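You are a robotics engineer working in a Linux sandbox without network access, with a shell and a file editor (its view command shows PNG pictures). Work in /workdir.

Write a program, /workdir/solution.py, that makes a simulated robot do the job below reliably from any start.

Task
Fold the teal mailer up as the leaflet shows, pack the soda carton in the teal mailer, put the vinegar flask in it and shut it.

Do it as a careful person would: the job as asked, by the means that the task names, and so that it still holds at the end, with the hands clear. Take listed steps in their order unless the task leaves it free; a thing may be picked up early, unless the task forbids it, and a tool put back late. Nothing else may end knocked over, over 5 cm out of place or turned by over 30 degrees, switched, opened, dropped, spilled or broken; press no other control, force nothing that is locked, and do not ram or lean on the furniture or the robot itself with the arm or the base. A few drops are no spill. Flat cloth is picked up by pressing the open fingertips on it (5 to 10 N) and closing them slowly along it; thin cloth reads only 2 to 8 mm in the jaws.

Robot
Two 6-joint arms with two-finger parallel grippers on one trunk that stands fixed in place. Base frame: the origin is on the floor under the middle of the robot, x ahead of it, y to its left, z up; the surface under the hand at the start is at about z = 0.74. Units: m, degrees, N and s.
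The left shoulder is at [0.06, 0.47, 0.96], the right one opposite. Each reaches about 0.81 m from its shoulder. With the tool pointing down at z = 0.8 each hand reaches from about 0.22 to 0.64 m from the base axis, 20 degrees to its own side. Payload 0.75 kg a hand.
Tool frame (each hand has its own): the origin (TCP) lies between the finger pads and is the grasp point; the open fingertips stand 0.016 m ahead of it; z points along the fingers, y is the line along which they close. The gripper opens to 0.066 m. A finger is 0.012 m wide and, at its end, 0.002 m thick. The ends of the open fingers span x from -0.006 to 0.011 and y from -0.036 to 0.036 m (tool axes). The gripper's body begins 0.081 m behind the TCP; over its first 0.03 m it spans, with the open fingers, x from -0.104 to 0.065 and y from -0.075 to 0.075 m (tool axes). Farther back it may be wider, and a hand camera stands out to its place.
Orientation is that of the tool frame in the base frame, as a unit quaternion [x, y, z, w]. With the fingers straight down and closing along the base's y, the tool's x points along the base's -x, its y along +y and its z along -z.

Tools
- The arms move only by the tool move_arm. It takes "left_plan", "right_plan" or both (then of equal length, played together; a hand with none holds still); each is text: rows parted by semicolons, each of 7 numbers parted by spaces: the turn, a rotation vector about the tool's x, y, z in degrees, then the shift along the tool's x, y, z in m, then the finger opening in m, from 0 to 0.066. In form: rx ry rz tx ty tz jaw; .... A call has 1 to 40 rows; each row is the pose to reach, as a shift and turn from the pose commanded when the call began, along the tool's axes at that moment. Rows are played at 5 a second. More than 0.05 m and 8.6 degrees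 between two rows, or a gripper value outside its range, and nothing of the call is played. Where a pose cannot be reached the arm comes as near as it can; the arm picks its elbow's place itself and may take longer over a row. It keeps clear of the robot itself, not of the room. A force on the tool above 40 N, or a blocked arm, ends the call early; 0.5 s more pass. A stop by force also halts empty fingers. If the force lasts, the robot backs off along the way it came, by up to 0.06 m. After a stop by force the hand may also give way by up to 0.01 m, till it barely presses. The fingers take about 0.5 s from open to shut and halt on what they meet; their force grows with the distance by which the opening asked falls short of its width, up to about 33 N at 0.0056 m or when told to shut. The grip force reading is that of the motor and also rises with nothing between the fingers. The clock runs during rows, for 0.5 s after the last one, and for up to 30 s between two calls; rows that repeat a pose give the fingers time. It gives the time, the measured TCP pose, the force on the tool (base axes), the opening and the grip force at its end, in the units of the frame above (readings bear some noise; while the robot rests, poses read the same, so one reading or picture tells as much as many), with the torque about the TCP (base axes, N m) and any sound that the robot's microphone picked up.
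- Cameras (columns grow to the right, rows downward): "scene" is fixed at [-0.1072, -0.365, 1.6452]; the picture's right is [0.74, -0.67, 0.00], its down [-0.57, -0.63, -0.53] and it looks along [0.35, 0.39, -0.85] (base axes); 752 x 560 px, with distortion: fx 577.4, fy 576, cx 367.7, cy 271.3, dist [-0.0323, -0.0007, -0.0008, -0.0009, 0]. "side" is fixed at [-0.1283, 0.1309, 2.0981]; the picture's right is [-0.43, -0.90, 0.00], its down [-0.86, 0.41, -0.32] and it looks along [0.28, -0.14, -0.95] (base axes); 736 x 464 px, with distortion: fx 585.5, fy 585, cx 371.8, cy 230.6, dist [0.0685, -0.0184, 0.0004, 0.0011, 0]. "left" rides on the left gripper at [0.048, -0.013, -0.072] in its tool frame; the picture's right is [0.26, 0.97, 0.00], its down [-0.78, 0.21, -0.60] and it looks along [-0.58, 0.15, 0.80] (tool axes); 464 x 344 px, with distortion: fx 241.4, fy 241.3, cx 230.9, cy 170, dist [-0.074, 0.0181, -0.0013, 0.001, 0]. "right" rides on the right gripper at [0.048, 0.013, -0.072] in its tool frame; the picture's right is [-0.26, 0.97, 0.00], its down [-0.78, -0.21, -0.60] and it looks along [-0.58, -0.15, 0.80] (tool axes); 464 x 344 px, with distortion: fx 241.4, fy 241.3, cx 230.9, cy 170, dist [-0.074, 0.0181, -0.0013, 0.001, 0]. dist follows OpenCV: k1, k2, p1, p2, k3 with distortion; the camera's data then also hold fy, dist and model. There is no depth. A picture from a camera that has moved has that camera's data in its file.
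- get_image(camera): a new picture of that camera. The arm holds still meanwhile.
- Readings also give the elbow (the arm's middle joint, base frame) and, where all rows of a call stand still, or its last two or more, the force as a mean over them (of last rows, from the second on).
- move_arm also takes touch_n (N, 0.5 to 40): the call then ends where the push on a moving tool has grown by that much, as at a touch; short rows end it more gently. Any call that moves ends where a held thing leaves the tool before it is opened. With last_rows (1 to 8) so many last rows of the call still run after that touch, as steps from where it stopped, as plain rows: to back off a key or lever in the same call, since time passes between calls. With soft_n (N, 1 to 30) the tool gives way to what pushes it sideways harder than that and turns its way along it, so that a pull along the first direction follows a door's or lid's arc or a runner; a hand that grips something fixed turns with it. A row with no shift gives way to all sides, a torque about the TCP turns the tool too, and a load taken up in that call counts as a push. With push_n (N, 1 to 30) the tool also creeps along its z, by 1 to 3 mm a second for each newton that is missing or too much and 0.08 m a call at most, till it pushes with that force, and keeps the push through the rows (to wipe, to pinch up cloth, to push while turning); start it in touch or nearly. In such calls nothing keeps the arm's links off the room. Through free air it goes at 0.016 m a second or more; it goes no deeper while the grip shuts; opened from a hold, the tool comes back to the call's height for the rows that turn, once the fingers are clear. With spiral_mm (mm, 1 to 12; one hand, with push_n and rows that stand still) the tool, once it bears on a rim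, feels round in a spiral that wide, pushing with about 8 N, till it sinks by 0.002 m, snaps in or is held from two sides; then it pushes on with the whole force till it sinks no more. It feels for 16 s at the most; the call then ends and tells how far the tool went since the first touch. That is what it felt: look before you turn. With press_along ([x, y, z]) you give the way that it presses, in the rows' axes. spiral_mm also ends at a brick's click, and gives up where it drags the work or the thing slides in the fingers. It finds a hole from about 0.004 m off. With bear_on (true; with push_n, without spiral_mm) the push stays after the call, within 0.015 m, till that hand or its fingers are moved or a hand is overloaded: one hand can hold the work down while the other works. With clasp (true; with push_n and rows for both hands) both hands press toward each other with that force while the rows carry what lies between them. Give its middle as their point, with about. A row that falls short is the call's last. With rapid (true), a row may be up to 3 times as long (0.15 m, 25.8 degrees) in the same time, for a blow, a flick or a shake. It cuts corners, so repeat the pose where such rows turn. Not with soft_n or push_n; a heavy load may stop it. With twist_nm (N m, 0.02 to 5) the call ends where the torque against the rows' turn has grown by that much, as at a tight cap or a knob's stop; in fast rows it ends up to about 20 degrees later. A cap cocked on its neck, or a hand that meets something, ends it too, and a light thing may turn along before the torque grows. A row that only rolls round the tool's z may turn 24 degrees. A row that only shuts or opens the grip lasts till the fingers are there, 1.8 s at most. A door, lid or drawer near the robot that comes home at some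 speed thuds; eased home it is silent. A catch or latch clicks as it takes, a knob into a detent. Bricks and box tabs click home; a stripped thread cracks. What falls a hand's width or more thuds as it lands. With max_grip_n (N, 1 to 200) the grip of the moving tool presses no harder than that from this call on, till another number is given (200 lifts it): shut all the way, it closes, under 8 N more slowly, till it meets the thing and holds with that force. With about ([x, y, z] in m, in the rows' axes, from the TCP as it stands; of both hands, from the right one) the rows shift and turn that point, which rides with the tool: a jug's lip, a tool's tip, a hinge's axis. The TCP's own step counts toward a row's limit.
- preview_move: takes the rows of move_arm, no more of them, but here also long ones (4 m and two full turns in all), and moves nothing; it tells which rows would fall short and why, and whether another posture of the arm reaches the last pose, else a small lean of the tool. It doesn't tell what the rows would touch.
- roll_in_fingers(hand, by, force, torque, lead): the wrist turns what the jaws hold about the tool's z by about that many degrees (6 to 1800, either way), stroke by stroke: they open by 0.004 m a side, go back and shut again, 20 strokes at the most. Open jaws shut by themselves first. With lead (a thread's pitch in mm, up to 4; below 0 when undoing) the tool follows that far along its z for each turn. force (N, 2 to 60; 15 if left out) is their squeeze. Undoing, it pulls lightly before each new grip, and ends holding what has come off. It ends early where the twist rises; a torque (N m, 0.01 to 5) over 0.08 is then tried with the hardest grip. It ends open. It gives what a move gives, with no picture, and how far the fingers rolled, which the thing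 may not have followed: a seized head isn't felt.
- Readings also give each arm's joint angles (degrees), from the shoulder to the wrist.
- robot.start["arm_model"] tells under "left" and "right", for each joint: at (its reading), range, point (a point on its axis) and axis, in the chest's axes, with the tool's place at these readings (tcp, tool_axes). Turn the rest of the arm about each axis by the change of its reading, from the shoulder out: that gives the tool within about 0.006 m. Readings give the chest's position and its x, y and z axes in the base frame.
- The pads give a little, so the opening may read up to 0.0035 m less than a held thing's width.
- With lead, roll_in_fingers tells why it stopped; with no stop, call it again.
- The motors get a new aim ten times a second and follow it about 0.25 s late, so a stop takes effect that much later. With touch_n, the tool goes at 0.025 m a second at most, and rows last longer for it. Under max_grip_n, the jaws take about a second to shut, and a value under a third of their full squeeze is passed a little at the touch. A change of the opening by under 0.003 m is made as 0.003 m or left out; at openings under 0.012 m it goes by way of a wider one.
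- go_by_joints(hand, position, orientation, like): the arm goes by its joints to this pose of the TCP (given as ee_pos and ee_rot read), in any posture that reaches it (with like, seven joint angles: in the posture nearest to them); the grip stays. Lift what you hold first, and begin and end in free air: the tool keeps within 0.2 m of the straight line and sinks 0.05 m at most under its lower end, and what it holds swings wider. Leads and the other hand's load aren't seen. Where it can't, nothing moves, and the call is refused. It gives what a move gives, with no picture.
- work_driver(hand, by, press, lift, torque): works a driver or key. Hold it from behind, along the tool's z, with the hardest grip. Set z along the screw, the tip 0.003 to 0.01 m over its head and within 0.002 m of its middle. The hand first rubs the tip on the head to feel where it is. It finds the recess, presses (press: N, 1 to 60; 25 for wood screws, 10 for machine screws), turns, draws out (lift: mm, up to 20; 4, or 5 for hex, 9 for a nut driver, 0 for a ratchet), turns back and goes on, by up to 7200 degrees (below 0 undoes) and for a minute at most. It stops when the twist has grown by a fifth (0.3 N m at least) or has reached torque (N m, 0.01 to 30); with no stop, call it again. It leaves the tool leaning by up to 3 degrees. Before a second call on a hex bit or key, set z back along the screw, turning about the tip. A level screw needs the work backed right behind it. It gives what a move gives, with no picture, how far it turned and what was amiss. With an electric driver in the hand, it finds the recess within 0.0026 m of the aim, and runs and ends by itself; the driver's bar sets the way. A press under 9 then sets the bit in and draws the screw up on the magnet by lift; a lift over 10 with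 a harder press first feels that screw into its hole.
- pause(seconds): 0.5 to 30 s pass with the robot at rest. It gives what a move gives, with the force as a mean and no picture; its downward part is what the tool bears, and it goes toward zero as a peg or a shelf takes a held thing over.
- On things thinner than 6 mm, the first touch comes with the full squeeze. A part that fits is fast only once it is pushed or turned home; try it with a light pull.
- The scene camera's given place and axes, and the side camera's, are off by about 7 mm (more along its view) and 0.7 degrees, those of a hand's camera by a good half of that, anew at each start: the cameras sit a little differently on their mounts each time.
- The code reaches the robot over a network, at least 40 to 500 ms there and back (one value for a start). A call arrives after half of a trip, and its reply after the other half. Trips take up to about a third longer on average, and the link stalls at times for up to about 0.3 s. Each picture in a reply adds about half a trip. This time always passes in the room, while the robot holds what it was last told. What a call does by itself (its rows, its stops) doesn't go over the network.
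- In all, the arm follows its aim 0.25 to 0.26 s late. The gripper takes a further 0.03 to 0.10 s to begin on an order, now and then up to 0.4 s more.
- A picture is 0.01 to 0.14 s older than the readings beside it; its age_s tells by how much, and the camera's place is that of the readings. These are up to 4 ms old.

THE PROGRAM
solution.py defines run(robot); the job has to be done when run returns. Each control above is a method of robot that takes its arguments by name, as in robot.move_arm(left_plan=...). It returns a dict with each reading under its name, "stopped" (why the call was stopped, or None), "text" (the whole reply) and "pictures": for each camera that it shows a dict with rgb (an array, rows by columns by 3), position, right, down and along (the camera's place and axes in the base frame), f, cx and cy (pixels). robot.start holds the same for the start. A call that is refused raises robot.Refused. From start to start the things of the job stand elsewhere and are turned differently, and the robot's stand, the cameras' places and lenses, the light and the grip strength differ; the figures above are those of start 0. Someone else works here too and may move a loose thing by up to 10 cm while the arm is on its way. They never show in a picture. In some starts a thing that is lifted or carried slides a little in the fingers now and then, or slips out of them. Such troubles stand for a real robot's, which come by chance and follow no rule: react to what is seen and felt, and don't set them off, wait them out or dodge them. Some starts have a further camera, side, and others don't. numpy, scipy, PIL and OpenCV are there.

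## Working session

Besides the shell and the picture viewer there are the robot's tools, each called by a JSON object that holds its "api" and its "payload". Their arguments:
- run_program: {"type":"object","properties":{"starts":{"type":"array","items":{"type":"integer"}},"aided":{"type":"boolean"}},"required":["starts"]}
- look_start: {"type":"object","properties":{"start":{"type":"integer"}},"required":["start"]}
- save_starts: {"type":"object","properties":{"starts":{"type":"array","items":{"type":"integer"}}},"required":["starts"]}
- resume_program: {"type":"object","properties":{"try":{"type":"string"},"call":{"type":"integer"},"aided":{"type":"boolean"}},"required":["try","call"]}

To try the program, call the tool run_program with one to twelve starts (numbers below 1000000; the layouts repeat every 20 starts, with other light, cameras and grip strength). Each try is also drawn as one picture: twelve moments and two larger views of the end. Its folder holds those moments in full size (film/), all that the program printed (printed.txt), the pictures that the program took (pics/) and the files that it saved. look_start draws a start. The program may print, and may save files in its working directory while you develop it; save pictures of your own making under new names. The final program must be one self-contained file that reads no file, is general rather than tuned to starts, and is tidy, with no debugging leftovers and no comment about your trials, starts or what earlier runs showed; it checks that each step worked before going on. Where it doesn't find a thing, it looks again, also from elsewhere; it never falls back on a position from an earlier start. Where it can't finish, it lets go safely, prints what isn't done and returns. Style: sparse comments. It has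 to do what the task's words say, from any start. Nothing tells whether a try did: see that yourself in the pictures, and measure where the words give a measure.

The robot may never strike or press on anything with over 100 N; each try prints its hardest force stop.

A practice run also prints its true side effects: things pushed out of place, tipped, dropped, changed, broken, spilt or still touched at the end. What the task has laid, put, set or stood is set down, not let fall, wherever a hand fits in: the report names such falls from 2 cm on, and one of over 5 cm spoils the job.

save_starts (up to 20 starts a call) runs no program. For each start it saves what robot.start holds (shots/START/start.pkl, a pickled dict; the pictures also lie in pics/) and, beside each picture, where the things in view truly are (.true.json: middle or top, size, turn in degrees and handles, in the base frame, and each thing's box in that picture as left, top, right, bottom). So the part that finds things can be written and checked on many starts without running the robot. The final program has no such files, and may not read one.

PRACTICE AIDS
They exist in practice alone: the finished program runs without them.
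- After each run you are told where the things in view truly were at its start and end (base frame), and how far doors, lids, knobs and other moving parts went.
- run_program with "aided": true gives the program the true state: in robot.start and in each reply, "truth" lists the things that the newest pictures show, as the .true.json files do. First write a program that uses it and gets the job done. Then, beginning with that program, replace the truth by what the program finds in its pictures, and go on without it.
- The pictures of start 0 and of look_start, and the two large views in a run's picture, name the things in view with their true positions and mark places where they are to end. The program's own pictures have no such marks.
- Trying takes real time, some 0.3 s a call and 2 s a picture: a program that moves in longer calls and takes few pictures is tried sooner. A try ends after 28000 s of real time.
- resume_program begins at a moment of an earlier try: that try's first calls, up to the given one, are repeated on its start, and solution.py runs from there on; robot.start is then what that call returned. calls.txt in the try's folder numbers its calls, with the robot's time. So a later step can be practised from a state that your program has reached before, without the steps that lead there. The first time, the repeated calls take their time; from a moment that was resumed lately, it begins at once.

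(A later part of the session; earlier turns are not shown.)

```bash
cd /workdir; ls; ls dev runs
```

```text
dev
pics
runs
shots
solution.py
start0
dev:
cal6.pkl
calfit.py
calmodel.py
check.py
devlib.py
dry.py
e1.py
e10.py
e11.py
e2.py
e3.py
e4.py
e5.py
e6.py
e7.py
e8.py
e9.py
fric.py
kin_check.py
lib0.py
mk.sh
model.py
mont.py
motion.py
outline0.py
steps.py
stiff.py
stiff2.py
vis0.py

runs:
002_start1
003_start1
004_start1
005_start9
006_start9
007_start9
008_start9
009_start9
010_start9
011_start9
012_start9
013_start9
014_start9
015_start9
016_start9
017_start9
018_start9
```

```bash
cd /workdir; cat dev/motion.py
```

```text
import math

import cv2
import numpy as np
from scipy.ndimage import map_coordinates
from scipy.optimize import least_squares
from scipy.spatial.transform import Rotation

X, Y, Z = np.eye(3)
SIDES = {'left': 1, 'right': -1}
OPEN = 0.066
TIP = np.array([0.0025, 0.0, 0.016])
LINKS = np.array([[0, 0, 0], [0, 0, 0], [0.0596, 0, 0.3], [0, 0, 0.2], [0, 0, 0.1], [0, 0, 0.1998]])
LIMITS = np.radians([[-175, 175], [-104, 70], [13, 178], [-175, 175], [-105, 126], [-175, 175]])
STIFFNESS = np.array([72.0, 230.0, 220.0, 55.0, 110.0, 10.0])
FRICTION = np.radians([0.25, 0.22, 0.20, 0.08, 0.08, 0.28])
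FRICTION_PER_LOAD = np.radians([0.0, 0.068, 0.07, 0.0, 0.0, 0.0])
SAG_PER_LOAD = np.radians([0.0, 0.15, 0.14, 1.3, 0.5, 0.0])


def unit(v):
    v = np.asarray(v, float)
    return v / np.linalg.norm(v)


def mm(*values):
    return np.array(values, float) / 1000


def polar(radius, degrees):
    return radius * math.cos(math.radians(degrees)), radius * math.sin(math.radians(degrees))


def rotvec(v):
    return cv2.Rodrigues(np.asarray(v, float))[0]


def turn(axis, degrees):
    return rotvec(unit(axis) * math.radians(degrees))


def vector_of(R):
    return Rotation.from_matrix(R).as_rotvec()


def frame(z, y):
    """Tool axes with the fingers along z, closing as nearly as may be along y."""
    z = unit(z)
    y = unit(y - z * np.dot(y, z))
    return np.column_stack([np.cross(y, z), y, z])


def upright(facing, lean=(0, 0)):
    """Tool axes with the fingers down and the camera at that bearing, then with the wrist leant toward x and y."""
    return rotvec(np.radians([-lean[1], lean[0], 0.0])) @ turn(Z, facing) @ np.diag([1.0, -1.0, -1.0])


def forward(side, q):
    """TCP, tool axes, joint points and joint axes at the joint angles q."""
    R, p = np.eye(3), np.array([0.06, 0.47 * side, 0.96])
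    points, axes = [], []
    for link, axis, angle in zip(LINKS, (-side * Z, Y, Y, -side * Z, Y, -side * Z), q):
        p = p + R @ link
        points.append(p)
        axes.append(R @ axis)
        R = R @ rotvec(axis * angle)
    return p, R, np.array(points), np.array(axes)


def inverse(side, p, R):
    """Joint angles for a tool pose, or None if it is too far away."""
    w = p - LINKS[5, 2] * R[:, 2] - [0.06, 0.47 * side, 0.96]
    upper, fore, crook = math.hypot(0.0596, 0.3), 0.3, math.atan2(0.0596, 0.3)
    cosine = (w @ w - upper ** 2 - fore ** 2) / (2 * upper * fore)
    if abs(cosine) > 1:
        return None
    bend, yaw = math.acos(cosine), math.atan2(w[1], w[0])
    shoulder = (math.atan2(math.hypot(w[0], w[1]), w[2]) - crook
                - math.atan2(fore * math.sin(bend), upper + fore * cosine))
    M = (rotvec(Z * yaw) @ rotvec(Y * (shoulder + bend + crook))).T @ R
    return np.array([-side * yaw, shoulder, bend + crook, -side * math.atan2(M[1, 2], M[0, 2]),
                     math.acos(np.clip(M[2, 2], -1, 1)), -side * math.atan2(M[2, 1], -M[2, 0])])


def torques(side, q, point, force):
    _, _, points, axes = forward(side, q)
    return np.einsum('ij,ij->i', axes, np.cross(point - points, force))


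def own_weight(side, q):
    p, R, points, _ = forward(side, q)
    masses = (0.81, points[2], 2), (0.56, points[4], 3), (0.84, p + R @ mm(-15, 0, -90), 6)
    return sum(torques(side, q, at, -9.81 * mass * Z) * (np.arange(6) < joints) for mass, at, joints in masses)


class Failed(Exception):
    pass


class Aim:
    """Where a hand is meant to be: the point midway between its fingertips, its axes, opening and push."""

    def __init__(self, p, R, jaw=0.0, force=(0, 0, 0)):
        self.p, self.R, self.jaw, self.force = np.array(p, float), R, jaw, np.array(force, float)

    def but(self, **changes):
        return Aim(**{**vars(self), **changes})

    def shifted(self, by):
        return self.but(p=self.p + by, force=(0, 0, 0))

    def toward(self, other, part):
        mix = lambda a, b: a + (b - a) * part
        R = self.R @ rotvec(vector_of(self.R.T @ other.R) * part)
        return Aim(mix(self.p, other.p), R, mix(self.jaw, other.jaw), mix(self.force, other.force))


class Arm:
    """One arm, with its joints' zero errors, sag and friction allowed for."""

    def __init__(self, name, reading):
        self.name, self.side = name, SIDES[name]
        self.zero = np.zeros(6)
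        self.read(reading)
        self.adopt()

    def read(self, reading):
        self.read_p = np.array(reading[self.name + '_ee_pos'])
        self.read_R = Rotation.from_quat(reading[self.name + '_ee_rot']).as_matrix()
        self.q = np.radians(np.delete(reading[self.name + '_joint angles'], 2))
        self.width = reading[self.name + '_gripper_width']

    def adopt(self):
        self.wanted = self.q.copy()
        self.commanded = self.q - SAG_PER_LOAD * own_weight(self.side, self.q)
        self.sense = np.zeros(6)
        self.aim = Aim(*self.tip(), self.width)

    def tip(self):
        p, R = forward(self.side, self.q + self.zero)[:2]
        return p + R @ TIP, R

    def joints_for(self, aim):
        q = inverse(self.side, aim.p - aim.R @ TIP, aim.R)
        return None if q is None else q - self.zero

    def swing(self, start, end):
        """Aims from start to end with every joint turning evenly, so that the wrist never winds up."""
        a, b = self.joints_for(start), self.joints_for(end)
        if a is None or b is None:
            raise Failed(f'the {self.name} hand cannot reach {end.p.round(3)}')
        way = []
        for part in np.linspace(0, 1, 2 + int(np.abs(b - a).max() / 0.35))[1:]:
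            p, R = forward(self.side, a + (b - a) * part + self.zero)[:2]
            way.append(start.toward(end, part).but(R=R))
        return way

    def over(self, aim, height):
        """A way to the aim that crosses at the given height."""
        up, across = (a.shifted(Z * max(0.0, height - a.p[2])) for a in (self.aim, aim))
        return [up, *self.swing(up, across), aim]

    def rows(self, aims):
        p0, R0 = forward(self.side, self.commanded)[:2]
        rows = []
        for aim in aims:
            q = self.joints_for(aim)
            if q is None:
                raise Failed(f'the {self.name} hand cannot reach {aim.p.round(3)}')
            self.sense = np.clip(self.sense + (q - self.wanted) / math.radians(0.15), -1, 1)
            weight, push = own_weight(self.side, q), torques(self.side, q, aim.p, aim.force)
            friction = FRICTION + FRICTION_PER_LOAD * np.abs(weight - push)
            self.wanted, self.aim = q, aim
            self.commanded = q - SAG_PER_LOAD * weight + friction * self.sense + push / STIFFNESS
            if np.any(self.commanded < LIMITS[:, 0] + 0.01) or np.any(self.commanded > LIMITS[:, 1] - 0.01):
                raise Failed(f'the {self.name} hand cannot reach {aim.p.round(3)} {np.degrees(self.commanded).round()}')
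            p, R = forward(self.side, self.commanded)[:2]
            row = [*np.degrees(vector_of(R0.T @ R)), *(R0.T @ (p - p0)), min(max(aim.jaw, 0.0), OPEN)]
            rows.append(' '.join(f'{value:.5f}' for value in row))
        return '; '.join(rows)


class Rig:
    def __init__(self, robot):
        self.robot = robot
        self.arms = {name: Arm(name, robot.start) for name in SIDES}
        self.left, self.right = self.arms['left'], self.arms['right']
        self.reply = robot.start

    def take(self, reply):
        self.reply = reply
        for arm in self.arms.values():
            arm.read(reply)

    def move(self, ways, speed=0.15, spin=35.0, **options):
        """Plays each arm's list of aims; both arms reach their n-th aims together."""
        ways = {arm: [arm.aim] + list(way) for arm, way in ways.items()}
        legs = max(len(way) for way in ways.values())
        plans = {arm: [] for arm in ways}
        for k in range(1, legs):
            ends = {arm: (way[min(k - 1, len(way) - 1)], way[min(k, len(way) - 1)]) for arm, way in ways.items()}
            count = max(1, *(math.ceil(5 * max(np.linalg.norm(b.p - a.p) / speed,
                                               math.degrees(np.linalg.norm(vector_of(a.R.T @ b.R))) / spin,
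                                               np.linalg.norm(b.force - a.force) / 15.0) - 1e-6)
                             for a, b in ends.values()))
            for arm, (a, b) in ends.items():
                plans[arm] += [a.toward(b, (i + 1) / count) for i in range(count)]
        for first in range(0, len(next(iter(plans.values()))), 40):
            rows = {arm.name + '_plan': arm.rows(plan[first:first + 40]) for arm, plan in plans.items()}
            self.take(self.robot.move_arm(**rows, **options))
            why = self.reply['stopped'] or next((key for key in self.reply if 'out of reach' in key), None)
            if why:
                raise Failed(f'a move ended early: {why}')
```

```bash
cd /workdir; cat dev/model.py; cat dev/steps.py
```

```text
def mirrored(half):
    return half + [(x, -y) for x, y in half[::-1]]


def blank():
    """The mailer's panels in mm, as it lies flat: parent, a point of the crease, its axis and the outline."""
    panels = {
        'base': (None, (0, 0), X, mirrored([(-56.5, 93), (56.5, 93)])),
        'front': ('base', (-56.5, 0), Y, mirrored([(-104.5, 1), (-107.5, 7.5), (-115, 10.5), (-115, 91.5), (-56.5, 91.5)])),
        'back': ('base', (56.5, 0), -Y, mirrored([(56.5, 91.5), (115, 91.5)])),
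        'lid': ('back', (115, 0), -Y, mirrored([(115, 84), (225.5, 84)])),
        'tuck': ('lid', (225.5, 0), -Y, mirrored([(225.5, 78.5), (255, 78.5), (270, 73), (278, 58)])),
    }
    sides = {
        'front ear': ('front', 90, [(-59, 90), (-112.5, 90), (-111, 118), (-98, 143), (-62, 143), (-59, 139)]),
        'back ear': ('back', 90, [(59, 90), (59, 139), (62, 143), (98, 143), (111, 118), (112.5, 90)]),
        'wing': ('lid', 82, [(117, 82), (120, 96), (128, 109), (145, 123), (162, 133), (200, 133), (218, 82)]),
        'outer': ('base', 93, [(-57.5, 93), (-57.5, 152), (57.5, 152), (57.5, 93)]),
        'top': ('outer', 152, [(-54, 152), (-54, 159), (54, 159), (54, 152)]),
        'inner': ('top', 159, [(-54, 159), (-50, 216), (50, 216), (54, 159)]),
    }
    for side in (1, -1):
        for name, (parent, y, outline) in sides.items():
            panels[name, side] = ((parent, side) if parent in sides else parent, (0, side * y), side * X,
                                  [(x, side * y) for x, y in outline[::side]])
    return {name: (parent, mm(*point, 0), axis, np.array([mm(x, y, 0) for x, y in outline]))
            for name, (parent, point, axis, outline) in panels.items()}


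CARD = 0.003
PANELS = blank()


class Mailer:
    """Where the mailer lies and how far each crease is folded, in degrees."""

    def __init__(self, p, yaw=0.0):
        self.p, self.yaw = np.array(p, float), yaw
        self.angles = dict.fromkeys(PANELS, 0.0)

    @property
    def R(self):
        return turn(Z, self.yaw)

    def at(self, x, y, z):
        """A place given in mm from the middle of the base's underside."""
        return self.p + self.R @ mm(x, y, z)

    def frames(self):
        frames = {}
        for name, (parent, point, axis, _) in PANELS.items():
            if parent is None:
                frames[name] = self.R, self.p + Z * CARD / 2
            else:
                R, p = frames[parent]
                fold = turn(axis, self.angles[name])
                frames[name] = R @ fold, p + R @ (point - fold @ point)
        return frames

    def aim(self, place, facing, lean=(0, 0), jaw=0.0, force=(0, 0, 0)):
        """A hand pose in the mailer's axes: the camera's side faces that bearing, the wrist leans by so many degrees."""
        return Aim(self.at(*place), self.R @ upright(facing, lean), jaw / 1000, self.R @ np.array(force, float))

    def folded(self, angles):
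        other = Mailer(self.p, self.yaw)
        other.angles = {**self.angles, **angles}
        return other

    def carried(self, aim, panel, other):
        """The aim of a hand that holds the panel, once the mailer has become the other."""
        (R0, p0), (R1, p1) = self.frames()[panel], other.frames()[panel]
        return aim.but(p=p1 + R1 @ R0.T @ (aim.p - p0), R=R1 @ R0.T @ aim.R)


class Folder:
    """The hand movements that fold the mailer. Places are in mm, given for the left hand and mirrored for the right."""

    def __init__(self, rig, box):
        self.rig, self.box = rig, box

    def aim(self, arm, place, facing, lean=(0, 0), jaw=0.0, force=(0, 0, 0)):
        mirror = np.array([1, arm.side, 1])
        return self.box.aim(mirror * place, arm.side * facing, mirror[:2] * lean, jaw, mirror * force)

    def go(self, arm, *aims, **options):
        self.rig.move({arm: aims}, **options)

    def reach(self, arm, aim, height=80):
        self.go(arm, *arm.over(aim, self.box.at(0, 0, height)[2]))

    def let_go(self, arm, jaw=0.0, back=40):
        loose = arm.aim.shifted(0)
        self.go(arm, loose, loose.but(jaw=jaw / 1000), loose.but(jaw=jaw / 1000), speed=0.05)
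        self.go(arm, arm.aim.shifted(-loose.R[:, 2] * back / 1000), speed=0.08)

    def pin(self, arm, x, y, lean=(0, 30), facing=180):
        down = self.aim(arm, (x, y, 3), facing, lean)
        self.reach(arm, down.shifted(mm(0, 0, 15)))
        self.go(arm, down, down.but(force=-18 * Z), speed=0.03)

    def pry(self, arm, crease, bearing, radius, upto, jaw=45, aside=0):
        """Presses a pad against a flat flap's edge and lifts it by friction, so that the crease takes a set."""
        out = np.array([*polar(1, bearing), 0])

        def aim(degrees, push=0.0, press=0.0, gap=0.0):
            along, against = (np.column_stack([out, Z]) @ polar(1, part * degrees) for part in (1, 0.7))
            pad = self.aim(arm, [*crease, 0] + along * radius + out * gap, 270 - bearing, 8 * out[:2] + [0, aside], jaw,
                           -push * against - press * Z)
            return pad.but(p=pad.p + pad.R[:, 1] * np.sign(pad.R[2, 1]) * pad.jaw / 2)

        self.reach(arm, aim(0, gap=9).shifted(mm(0, 0, 15)))
        self.go(arm, aim(0, gap=9), aim(0, 0, 2, gap=9), aim(0, 0, 2), aim(0, 8.5, 2), aim(0, 8.5, 2), speed=0.03)
        self.go(arm, *(aim(degrees, 7) for degrees in np.linspace(10, upto, 5)), speed=0.035)
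        self.go(arm, aim(upto), aim(upto, gap=12).shifted(mm(0, 0, 20)), speed=0.06)

    def back_ear(self, arm):
        self.pry(arm, (78, 90), 90, 53, 65)

        def aim(degrees, radius):
            y, z = polar(radius, degrees)
            return self.aim(arm, (82, 90 + y, 1.5 + z), 180, (0, 30))

        self.go(arm, aim(55, 85), aim(30, 75), aim(3, 62), *(aim(degrees, 38) for degrees in np.linspace(6, 164, 9)), speed=0.06)
        self.box.angles['back ear', arm.side] = 94
        self.go(arm, aim(135, 40), aim(100, 42), aim(60, 50), aim(55, 80), speed=0.08)

    def side_edge(self, arm):
        self.pry(arm, (10, 157), 90, 59, 90)
        self.box.angles['inner', arm.side] = 28

    def raise_back(self, arm, place):
        ear, box = ('back ear', arm.side), self.box
        square = box.folded({ear: 90, 'back': 0})
        grip = square.carried(self.aim(arm, (82, 90, 24), 180, (18, 0), 30), ear, box)
        self.reach(arm, grip.shifted(-grip.R[:, 2] * 0.045))
        self.go(arm, grip, speed=0.06)
        self.go(arm, grip.but(jaw=0))
        way = []
        for degrees in (*np.linspace(10, 80, 8), 62, 44):
            state = box.folded({'back': degrees, ear: 90})
            part = min(1, max(0, len(way) - 2) / 5)
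            state.p, state.yaw = box.p + (place - box.p) * part, box.yaw * (1 - part)
            way.append(box.carried(arm.aim, ear, state))
        vars(box).update(vars(state.folded({'back': 80})))
        self.go(arm, *way[:8], speed=0.06)
        vars(box).update(vars(state))
        self.go(arm, *way[8:], speed=0.06)

    def front_wall(self, arm):
        self.pry(arm, (-56.5, 35), 180, 58.5, 72, 56, 12)
        self.box.angles['front'] = 30

        def aim(degrees, radius):
            x, z = polar(radius, degrees)
            return self.aim(arm, (-56.5 - x, 50, 1.5 + z), 15, (-8, 25))

        self.go(arm, aim(60, 88), aim(40, 80), aim(18, 66), aim(24, 53), aim(45, 46), aim(70, 44), aim(95, 44), speed=0.05)
        self.box.angles['front'] = 168
        self.go(arm, aim(120, 45), aim(140, 46), aim(160, 46), speed=0.05)
        self.box.angles['front'] = 90
        self.go(arm, aim(135, 48), aim(100, 50), aim(70, 55), aim(70, 80), speed=0.08)

    def front_ear(self, arm):
        """One finger stays outside the wall while the other sweeps the ear round, till both squeeze it flat."""
        def aim(degrees, jaw, z=30):
            x, y = np.array([-63, 64]) + polar(jaw / 2, degrees)
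            return self.aim(arm, (x, y, z), 90 + degrees, (-degrees / 10, 22), jaw)

        self.reach(arm, aim(100, 66).shifted(self.box.R @ mm(-14, 0, 0)))
        self.go(arm, aim(90, 66), aim(70, 64), aim(50, 55), speed=0.05)
        self.go(arm, aim(30, 46), aim(12, 36), aim(0, 28), speed=0.05)
        self.box.angles['front ear', arm.side] = 168
        self.go(arm, aim(0, 18), aim(0, 9), aim(0, 9), speed=0.05)
        self.box.angles['front ear', arm.side] = 90
        self.go(arm, aim(0, 28), aim(25, 46), aim(45, 62), aim(45, 62, 75), speed=0.06)

    def hold_back(self, arm):
        ear, box = ('back ear', arm.side), self.box
        held = box.folded({ear: 90, 'back': 87})
        last = self.aim(arm, (26, 90, 16), 0, (-30, 0))
        first = box.folded({ear: 80})
        grip = held.carried(last, ear, first)
        self.reach(arm, grip.but(jaw=0.04).shifted(-grip.R[:, 2] * 0.05))
        self.go(arm, grip.but(jaw=0.04), speed=0.06)
        self.go(arm, grip)
        way = [held.carried(last, ear, box.folded({'back': first.angles['back'] * (1 - part) + 87 * part, ear: 80 + 10 * part})) for part in np.linspace(0.2, 1, 5)]
        box.angles.update(held.angles)
        return way

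    def side_wall(self, arm):
        def aim(y, z, lean, jaw=0.0):
            """The inner fingertip's place."""
            inner = self.aim(arm, (-6, y, z), 0.7 * lean + 0.45 * max(0, y - 90), (-8, lean), jaw)
            across = inner.R[:, 1] * np.sign(inner.R[:, 1] @ self.box.R[:, 1] * arm.side)
            return inner.shifted(across * jaw / 2000)

        s = arm.side
        def expect(*a):
            self.box.angles.update(zip([('outer', s), ('top', s), ('inner', s)], a))
        self.reach(arm, aim(220, 8, 25))
        self.go(arm, aim(203, 8, 30), speed=0.06)
        expect(45, 15, 15)
        self.go(arm, aim(190, 25, 35), aim(172, 52, 40), aim(148, 74, 40), speed=0.05)
        expect(88, 30, 30)
        self.go(arm, aim(120, 86, 40), aim(90, 88, 40), aim(66, 82, 40), speed=0.05)
        self.go(arm, aim(66, 82, 40, 25), aim(64, 78, 40, 46), aim(60, 66, 38, 46), speed=0.04)
        expect(90, 70, 70)
        self.go(arm, aim(60, 52, 28, 41), aim(62, 38, 15, 35), aim(66, 22, 0, 30), aim(68, 12, 0, 28), speed=0.04)
        expect(90, 90, 90)
        self.go(arm, aim(76, 12, 0, 19), aim(84, 12, 0, 11), aim(87, 12, 0, 5), aim(87, 12, 0, 5), speed=0.04)
```

```bash
cd /workdir; cat dev/devlib.py; cat dev/e10.py; cat dev/mk.sh; cat dev/dry.py; cat dev/check.py
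```

```text
# ---------------- dev only
import pickle, re, os, glob, traceback
np.set_printoptions(precision=1, suppress=True, linewidth=200)
_LOG = []
def print(*a, **k):
    if not _LOG: _LOG.append(open('log.txt', 'w'))
    _LOG[0].write(' '.join(str(x) for x in a) + '\n'); _LOG[0].flush()
def short(n):
    return ''.join(w[0] for w in n.replace('teal mailer ', '').split()).upper() if n != 'teal mailer lid' else 'LID'
KEYS = {'teal mailer': ('base', (0, 0)), 'teal mailer front wall': ('front', (-56.5, 0)), 'teal mailer back wall': ('back', (56.5, 0)), 'teal mailer lid': ('lid', (115, 0)), 'teal mailer tuck flap': ('tuck', (225.5, 0))}
for _n, _s in SIDES.items():
    for _a, _b, _x, _y in [('front ear', 'front ear', -87, 90), ('back ear', 'back ear', 87, 90), ('lid wing', 'wing', 169, 82), ('outer wall', 'outer', 0, 93), ('wall top', 'top', 0, 152), ('inner wall', 'inner', 0, 159)]:
        KEYS[f'teal mailer {_n} {_a}'] = ((_b, _s), (_x, _y * _s))
class Spy:
    def __init__(self, robot):
        self.robot = robot; self.n = 0; self.rig = None; self.hist = []; self.truth = {}; self.k = 0
        self.Refused = getattr(robot, 'Refused', KeyError)
        self.start = robot.start; self.fake = getattr(robot, 'fake', 0)
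        self.true = Mailer([0.34, 0, 0.749]); self.box = Mailer([0.34, 0, 0.749])
        self.note(self.start); self.sync()
    def sync(self):
        if self.fake and self.n: return self.box
        self.box.p, self.box.yaw, self.box.angles = self.true.p.copy(), self.true.yaw, dict(self.true.angles)
        return self.box
    def note(self, r):
        T = r.get('truth') or []
        for t in T:
            self.truth[t['name']] = t
            if t['name'] in KEYS and 'now' in t: self.true.angles[KEYS[t['name']][0]] = t['now']
        T = [t for t in T if t['name'] in KEYS]
        if len(T) < 3: return
        b = self.true
        def res(x):
            b.p[:2], b.yaw = x[:2], x[2]; F = b.frames()
            return np.ravel([(F[KEYS[t['name']][0]][0] @ mm(*KEYS[t['name']][1], 0) + F[KEYS[t['name']][0]][1] - t.get('pivot', t['centre']))[:2] for t in T]) * 1000
        res(least_squares(res, [*b.p[:2], b.yaw], loss='soft_l1', x_scale=[.001, .001, 1]).x)
    def tline(self, r):
        now = {short(t['name']): '%d' % t['now'] for t in r.get('truth') or [] if 'now' in t}
        for t in r.get('truth') or []:
            if t['name'] == 'teal mailer': now['tilt'] = '%d/%d' % (t['tilt'], round(t['centre'][2] * 1000) - 750)
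            if 'mailer' not in t['name'] and 'centre' in t: now[t['name'].split()[-1]] = '%s/%d/%d' % (','.join('%d' % round(v * 1000) for v in t['centre']), t.get('yaw', 0), t.get('tilt', 0))
        now['box'] = '%.0f,%.0f,%.1f' % (*(self.true.p[:2] * 1000), round(self.true.yaw * 2) / 2)
        out = ' '.join(f'{k} {v}' for k, v in now.items() if self.shown.get(k, '0') != v); self.shown.update(now)
        return out
    shown = {}
    def __getattr__(self, name):
        def call(**kw):
            r = getattr(self.robot, name)(**kw); self.n += 1; self.note(r)
            if name == 'get_image':
                self.k += 1
                if r: pickle.dump(dict(r, last={k: v for k, v in self.rig.reply.items() if k != 'pictures'}, state=self.state()), open('p%03d.pkl' % self.n, 'wb'))
                print(self.n, 'pic', kw['camera'], self.tline(r))
            elif 'time' in r:
                for a in self.rig.arms.values():
                    a.read(r)
                    if a.name + '_plan' in kw or kw.get('hand') == a.name:
                        p, R = a.tip()
                        f = lambda v: ','.join('%.0f' % x for x in v).replace('-0', '0')
                        print(self.n, a.name[0], f((a.aim.p - self.box.p) @ self.box.R * 1000), 'e', f((p - a.aim.p) * 1000), 'F', f(r[a.name + '_wrist_force']), 'w %.1f' % (a.width * 1000), '|', self.tline(r))
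                for k, v in r.items():
                    if not re.match('(left|right)(_| joints)|chest|truth|pictures|text|time', k) and v is not None: print('   !!', k, ':', v)
            self.hist.append((self.n, name, {k: v for k, v in r.items() if k != 'pictures'}, pickle.dumps(self.state())))
            return r
        return call
    origin = np.zeros(3)
    def state(self):
        plain = lambda v: ('Aim', vars(v)) if isinstance(v, Aim) else v
        return dict(arms={n: {k: plain(v) for k, v in vars(a).items()} for n, a in self.rig.arms.items()}, truth=self.truth, box=vars(self.box), true=vars(self.true), reply={k: v for k, v in self.rig.reply.items() if k != 'pictures'})
    def restore(self, run, call):
        H = pickle.load(open(glob.glob('/workdir/runs/%03d_*/hist.pkl' % run)[0], 'rb'))
        n, _, r, st = [h for h in H if h[0] == call][0]; st = pickle.loads(st)
        self.n = call; self.truth = st['truth']
        if 'box' in st: vars(self.box).update(st['box']); vars(self.true).update(st['true'])
        if 'time' not in self.start: self.start = st['reply']
        self.rig = Rig(self)
        for n, d in st['arms'].items():
            for k, v in d.items(): setattr(self.rig.arms[n], k, Aim(**v[1]) if isinstance(v, tuple) and v[0] == 'Aim' else v)
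        return self.rig
ZERO9 = {'right': [-1.42, -0.06, -0.34, 3.26, 1.74, 3.0], 'left': [-0.17, -0.67, 0.28, 0.92, 0.14, -0.53]}
def run(robot):
    spy = Spy(robot)
    try:
        if RESUME: rig = spy.restore(*RESUME)
        else:
            rig = spy.rig = Rig(spy)
            for n, z in ZERO9.items(): rig.arms[n].zero = np.radians(z); rig.arms[n].adopt()
        experiment(rig, spy)
    except Exception:
        print(traceback.format_exc())
        if getattr(robot, 'fake', 0): raise
    pickle.dump(spy.hist, open('hist.pkl', 'wb'))
RESUME = None
def experiment(rig, spy):
    B, A, box = rig.left, rig.right, spy.box
    f = Folder(rig, box)
    def look(*arms):
        for a in arms: spy.get_image(camera=getattr(a, 'name', a))
        spy.sync()
    def view(arm):
        f.reach(arm, f.aim(arm, (-40, 150, 110), 110, (-10, 20), 66), 100); look(arm)
    f.pin(A, 42, 15); look(B)
    f.back_ear(B); f.side_edge(B); f.let_go(A); view(A)
    f.pin(B, 42, 15); look(A)
    f.back_ear(A); f.side_edge(A); f.let_go(B); view(B)
    f.raise_back(A, np.array([0.385, -0.02, 0.749])); look(B)
    f.let_go(A, 30, 55); look(B)
    f.pin(A, 22, 32, (0, 21)); look(B)
    f.front_wall(B); view(B)
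    f.front_ear(B); view(B)
cd /workdir; cat dev/motion.py dev/model.py dev/steps.py dev/devlib.py dev/$1.py > solution.py; python3 dev/dry.py ${2:-9} 2>&1 | tail -${3:-40}
import sys, pickle, importlib.util, os, json, glob
import numpy as np, cv2
sys.path.insert(0,'/workdir/dev'); import check
from scipy.spatial.transform import Rotation
spec=importlib.util.spec_from_file_location('solution','/workdir/solution.py'); S=importlib.util.module_from_spec(spec); spec.loader.exec_module(S)
rigs=[]; oi=S.Rig.__init__
def ni(self,*a): oi(self,*a); rigs.append(self)
S.Rig.__init__=ni
played={}; orows=S.Arm.rows
def nrows(self,aims): played[self.name]=aims; return orows(self,aims)
S.Arm.rows=nrows
DRAW=[int(x) for x in os.environ.get('DRAW','').split(',') if x]; ims=[]; told={}
class Fake:
    fake=1
    def __init__(s,n):
        s.start=pickle.load(open(f'/workdir/shots/{n}/start.pkl','rb')); s.start.pop('arm_model'); s.t=0
        s.start['truth']=[t for f in glob.glob(f'/workdir/shots/{n}/pics/*.true.json') for t in json.load(open(f))['things']]
    def move_arm(s,**k):
        r=dict(s.start); r.pop('truth'); rig=rigs[-1]; spy=rig.robot; n=0
        for key,v in k.items():
            if key.endswith('_plan'):
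                A=np.array([[float(x) for x in row.split()] for row in ('0 0 0 0 0 0 0;'+v).split(';')]); R=Rotation.from_rotvec(A[:,:3],degrees=True)
                assert np.degrees((R[:-1].inv()*R[1:]).magnitude()).max()<8.6 and np.linalg.norm(np.diff(A[:,3:6],axis=0),axis=1).max()<0.05, 'row too long'
                n=len(A)-1
        if n and not os.environ.get('NOCHECK'):
            worst={}
            for i in sorted({*range(n-1,-1,-3)}):
                aims={h:(played[h][i] if h+'_plan' in k else a.aim) for h,a in rig.arms.items()}
                for key,d in check.clearances(S,aims,spy.box if i==n-1 else None).items(): worst[key]=min(worst.get(key,999),d)
            lim=lambda key: 2 if key[1][0]=='f' and key[2] not in ('plate',) and key[2][:5]!='right' else 20 if key[2][:5]=='right' else 10
            w={key:round(d) for key,d in worst.items() if d<lim(key) and key[2]!='base'}
            new={key:d for key,d in w.items() if told.get(key)!=d}; told.clear(); told.update(w)
            if new: print(spy.n+1,'; '.join(f'{a[0]} {b}-{c} {d}' for (a,b,c),d in new.items()))
        if spy.n+1 in DRAW: ims.append(check.draw(S,{h:a.aim for h,a in rig.arms.items()},spy.box))
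        s.t+=k.get('seconds') or n*0.2+0.9; r['time']=s.t
        for a in rig.arms.values():
            r[a.name+'_joint angles']=np.insert(np.degrees(a.wanted),2,0); r[a.name+'_gripper_width']=a.aim.jaw
        return r
    pause=move_arm
    def get_image(s,**k): return {}
os.makedirs('/tmp/dry',exist_ok=True); os.chdir('/tmp/dry')
f=Fake(int(sys.argv[1]) if len(sys.argv)>1 else 9)
try: S.run(f)
finally:
    if ims: cv2.imwrite('/tmp/d.png',np.vstack(ims))
print('dry ok',round(f.t),'s',rigs[-1].robot.n,'calls')
"""Offline clearance model of the grippers (mm, from the fingertips; d = distance behind the tips)."""
import numpy as np, cv2
def boxpts(lo,hi,step=4):
    ax=[np.linspace(a,b,max(2,int((b-a)/step)+1)) for a,b in zip(lo,hi)]; out=[]
    for k in range(3):
        for v in (lo[k],hi[k]):
            g=list(ax); g[k]=np.array([v]); out.append(np.stack(np.meshgrid(*g,indexing='ij'),-1).reshape(-1,3))
    return np.vstack(out)
BOXES={'rail':((-35.5,-75,-121),(19.5,75,-91)),'d405':((-112.5,-22,-151),(-57.5,22,-106)),'cam':((38,-24,-105),(62.5,24,-80)),
       'mount':((-60,-18,-150),(45,18,-105)),'motor':((-25,-30,-216),(25,30,-121))}
FIX={k:boxpts(*v) for k,v in BOXES.items()}
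def finger(sign,jaw):
    out=[]
    for d in np.arange(0,92,2.0):
        t=np.interp(d,[0,20,40,70,92],[2,9,18,26,28]); w=np.interp(d,[0,65,92],[4,28,28])
        for y in np.linspace(0,t,max(2,int(t/3)+1)):
            ww=w*(1-0.5*y/t) if d>10 else w
            xs=np.linspace(-ww,ww,max(3,int(ww/1.5))) if y in (0,t) else (-ww,ww)
            out+=[(x,sign*(jaw/2+y),-d) for x in xs]
    return np.array(out)
F0={s:finger(s,0) for s in (1,-1)}
def parts(aim):
    j=aim.jaw*1000
    P=dict(FIX); P['f+']=F0[1]+[0,j/2,0]; P['f-']=F0[-1]-[0,j/2,0]
    return {k:aim.p+v@aim.R.T/1000 for k,v in P.items()}
def polydist(q,poly):
    a=poly[:,:2]; b=np.roll(a,-1,0); e=b-a; w=q[:,None,:2]-a
    t=np.clip((w*e).sum(-1)/(e*e).sum(-1),0,1); d=np.linalg.norm(w-t[...,None]*e,axis=-1).min(1)
    cross=((a[:,1]>q[:,None,1])!=(b[:,1]>q[:,None,1]))&(q[:,None,0]<a[:,0]+(q[:,None,1]-a[:,1])*e[:,0]/np.where(e[:,1]==0,1,e[:,1]))
    d[cross.sum(1)%2==1]=0
    return np.hypot(d,q[:,2])-0.0015
def boxdist(q,lo,hi):
    d=np.maximum(np.array(lo)-q,q-np.array(hi)); return np.where(d.max(1)>0,np.linalg.norm(np.maximum(d,0),axis=1),d.max(1))
def clearances(S,aims,box):
    """{(hand, part, obstacle): mm}"""
    from scipy.spatial import cKDTree
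    out={}; PP={h:parts(a) for h,a in aims.items()}; F=box.frames() if box else {}
    for h,P in PP.items():
        for k,q in P.items():
            if k[0]!='f': out[h,k,'board']=q[:,2].min()-0.749
            out[h,k,'plate']=boxdist(q,(-0.3,-0.6,0.783),(0.178,0.6,0.833)).min()
            lo,hi=q.min(0),q.max(0)
            for n,(R,p) in F.items():
                poly=S.PANELS[n][3]; W=poly@R.T+p
                if np.any(W.min(0)>hi+0.015) or np.any(W.max(0)<lo-0.015): continue
                out[h,k,n if isinstance(n,str) else n[0]+'LR'[n[1]<0]]=polydist((q-p)@R,poly).min()
    if len(PP)==2:
        for k,q in PP['left'].items():
            T=cKDTree(q[::2])
            for k2,q2 in PP['right'].items():
                if np.any(q.min(0)>q2.max(0)+0.03) or np.any(q.max(0)<q2.min(0)-0.03): continue
                out['left',k,'right '+k2]=T.query(q2[::2],distance_upper_bound=0.05)[0].min()
    return {k:v*1000 for k,v in out.items()}
def draw(S,aims,box,views=((0,90),(180,15),(270,15)),size=420,scale=900):
    ims=[]; c=box.p+[0,0,0.07]
    for az,el in views:
        n=S.turn(S.Z,az)@S.turn(S.Y,-el)@S.X; u=S.turn(S.Z,az)@S.Y; 
        if el==90: u=-S.Y
        v=np.cross(n,u); im=np.full((size,size,3),235,np.uint8)
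        px=lambda P:np.stack([size/2+scale*(P-c)@u,size/2-scale*(P-c)@v],-1).round().astype(np.int32)
        items=[]
        B=np.array([[x,y,z] for x in (0.0,0.178) for y in (-.6,.6) for z in (.783,.833)])
        cv2.polylines(im,[cv2.convexHull(px(B))],True,(150,150,150))
        for name,(R,p) in box.frames().items():
            W=S.PANELS[name][3]@R.T+p; items.append(((W@n).mean(),px(W),(170,160,40) if R[:,2]@n>0 else (110,100,20)))
        for h,a in aims.items():
            for k,q in parts(a).items(): items.append(((q@n).mean(),cv2.convexHull(px(q)),(60,60,200) if h=='right' else (60,160,60)))
        for _,p,col in sorted(items,key=lambda t:t[0]):
            ov=im.copy(); cv2.fillPoly(ov,[p],col); im=cv2.addWeighted(im,.5,ov,.5,0); cv2.polylines(im,[p],True,(0,0,0),1,cv2.LINE_AA)
        ims.append(im)
    return np.hstack(ims)
```

```bash
cd /workdir; cat dev/e11.py; cut -c1-150 runs/018_*/log.txt | grep -v '| $' | grep -v 'pic [a-z]* $'; ls runs/018_start9 runs/018_start9/pics
```

```text
RESUME = None
def experiment(rig, spy):
    B, A, box = rig.left, rig.right, spy.box
    f = Folder(rig, box)
    def pry(arm, crease, bearing, radius, facing, lean, jaw, push, speed=0.03):
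        print('--', arm.name, crease, 'lean', lean, 'push', push)
        out = np.array([*polar(1, bearing), 0])
        def aim(degrees, push, press=0.0, gap=0.0):
            along = np.array([out, Z]).T @ polar(1, degrees)
            a = f.aim(arm, [*crease, 0] + along * radius + out * gap, facing, out[:2] * lean, jaw, force=-push * along - press * Z)
            return a.but(p=a.p + a.R[:, 1] * np.sign(a.R[2, 1]) * jaw / 2000)
        f.reach(arm, aim(0, 0, gap=9).shifted(mm(0, 0, 15)))
        f.go(arm, aim(0, 0, gap=9), aim(0, 0, 2, gap=9), aim(0, 0, 2), aim(0, push + 1.5, 2), speed=0.03)
        for d in (12, 25, 45): f.go(arm, aim(d, push), speed=speed)
        f.go(arm, aim(45, 0), aim(45, 0, gap=15).shifted(mm(0, 0, 25)), speed=0.06)
    def pin(arm, x, y):
        if arm.aim.force.any(): f.let_go(arm)
        f.pin(arm, x, y, facing=180 if x > -50 else 90); spy.sync()
    pin(A, 80, 15); pry(B, (80, 90), 90, 53, 180, 8, 45, 7)
    pin(A, 0, 15); pry(B, (0, 159), 90, 57, 180, 8, 45, 7)
    f.let_go(A); f.reach(A, f.aim(A, (0, 150, 80), 180))
    pin(B, 80, 15); pry(A, (80, 90), 90, 53, 180, 8, 45, 7)
    pin(B, 170, 40); pry(A, (175, 82), 90, 51, 180, 8, 45, 7)
    pin(B, 20, 15); pry(A, (10, 159), 90, 57, 180, 8, 45, 7)
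    f.let_go(B); f.reach(B, f.aim(B, (0, 150, 80), 180))
    pin(A, 170, 40); pry(B, (170, 82), 90, 51, 180, 8, 45, 7)
1 r 42,-15,18 e -2,1,-1 F 1,1,3 w 0.0 | tilt 0/0 carton 420,328,764/124/0 flask 389,-374,761/-18/0 board 420,-20,744/-90/0 box 342,-20,0.0
2 r 42,-15,3 e -3,2,0 F 1,-1,21 w 0.0 | box 343,-19,0.0
6 l 78,90,51 e 3,2,2 F -7,13,12 w 45.7 | LBE 64
7 l 78,102,71 e -2,1,-2 F 8,-11,-4 w 45.0 | LBE 32
8 l 82,53,12 e 1,3,-1 F -6,8,4 w 0.0 | LBE 172
9 l 82,136,67 e -1,-1,-1 F 8,-6,-4 w 0.0 | LBE 89
12 l 10,135,62 e 0,-1,1 F -3,7,7 w 45.4 | LIW 94 LWT 2
13 l 10,147,82 e -3,-1,-1 F 6,-8,-3 w 45.5 | LIW 48 LWT 0
14 r 42,-15,3 e -1,3,1 F -1,-2,4 w 0.0 | box 343,-18,0.0
15 r 42,-35,38 e -2,2,-1 F 6,7,-6 w 0.0 | box 343,-19,0.0
19 l 42,15,3 e -1,-1,2 F -1,2,22 w 0.0 | box 345,-23,0.0
23 r 78,-90,51 e 2,5,4 F -4,-9,10 w 44.2 | RBE 75
24 r 78,-102,71 e 1,1,-1 F 8,8,-3 w 43.9 | RBE 37
25 r 82,-53,12 e 2,1,-1 F -3,-2,4 w 0.0 | RBE 170
26 r 82,-136,67 e -2,0,-1 F 7,6,-5 w 0.0 | RBE 89
29 r 10,-135,62 e 1,3,0 F -3,-5,7 w 45.1 | RIW 95 RWT 3 box 345,-22,0.0
30 r 10,-147,82 e -2,1,-2 F 6,7,-4 w 45.1 | RIW 48 RWT 0
31 l 42,15,3 e -1,-1,2 F -7,10,9 w 0.0 | box 345,-23,0.0
32 l 42,35,38 e -2,-1,-2 F 7,-8,-5 w 0.0 | box 345,-22,0.0
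37 r 82,-88,24 e 0,0,0 F 14,12,0 w 1.8 | RBE 94 LIW 47 tilt 0/1 box 344,-20,0.5
38 r 39,-90,31 e -3,2,-1 F 1,1,4 w 1.8 | RBE 87 BW 77 FW 1 box 384,-13,-2.0
39 r 59,-90,35 e 1,-2,-1 F -6,-7,2 w 1.8 | RBE 89 BW 41 box 386,-21,0.5
40 pic left box 386,-20,0.0
41 r 59,-90,35 e 0,-1,-1 F -6,-8,2 w 29.8 | BW 31 tilt 0/0
45 r 22,-32,3 e 1,-1,0 F 2,2,21 w 0.0 | box 386,-19,0.0
48 l -87,35,4 e 3,-3,3 F -12,8,10 w 57.0 | FW 0 box 386,-20,0.0
49 l -47,35,60 e 10,11,-8 F -7,8,2 w 56.0 | box 389,-19,-1.5
runs/018_start9:
calls.txt
film
film.png
hist.pkl
log.txt
p003.pkl
p017.pkl
p020.pkl
p034.pkl
p040.pkl
p043.pkl
p046.pkl
p055.pkl
p062.pkl
pics
printed.txt
solution.py

runs/018_start9/pics:
000_left.json
000_left.png
000_right.json
000_right.png
000_scene.json
000_scene.png
000_side.json
000_side.png
004_left.json
004_left.png
023_right.json
023_right.png
027_right.json
027_right.png
047_left.json
047_left.png
055_left.json
055_left.png
059_left.json
059_left.png
063_left.json
063_left.png
075_left.json
075_left.png
083_left.json
083_left.png
```

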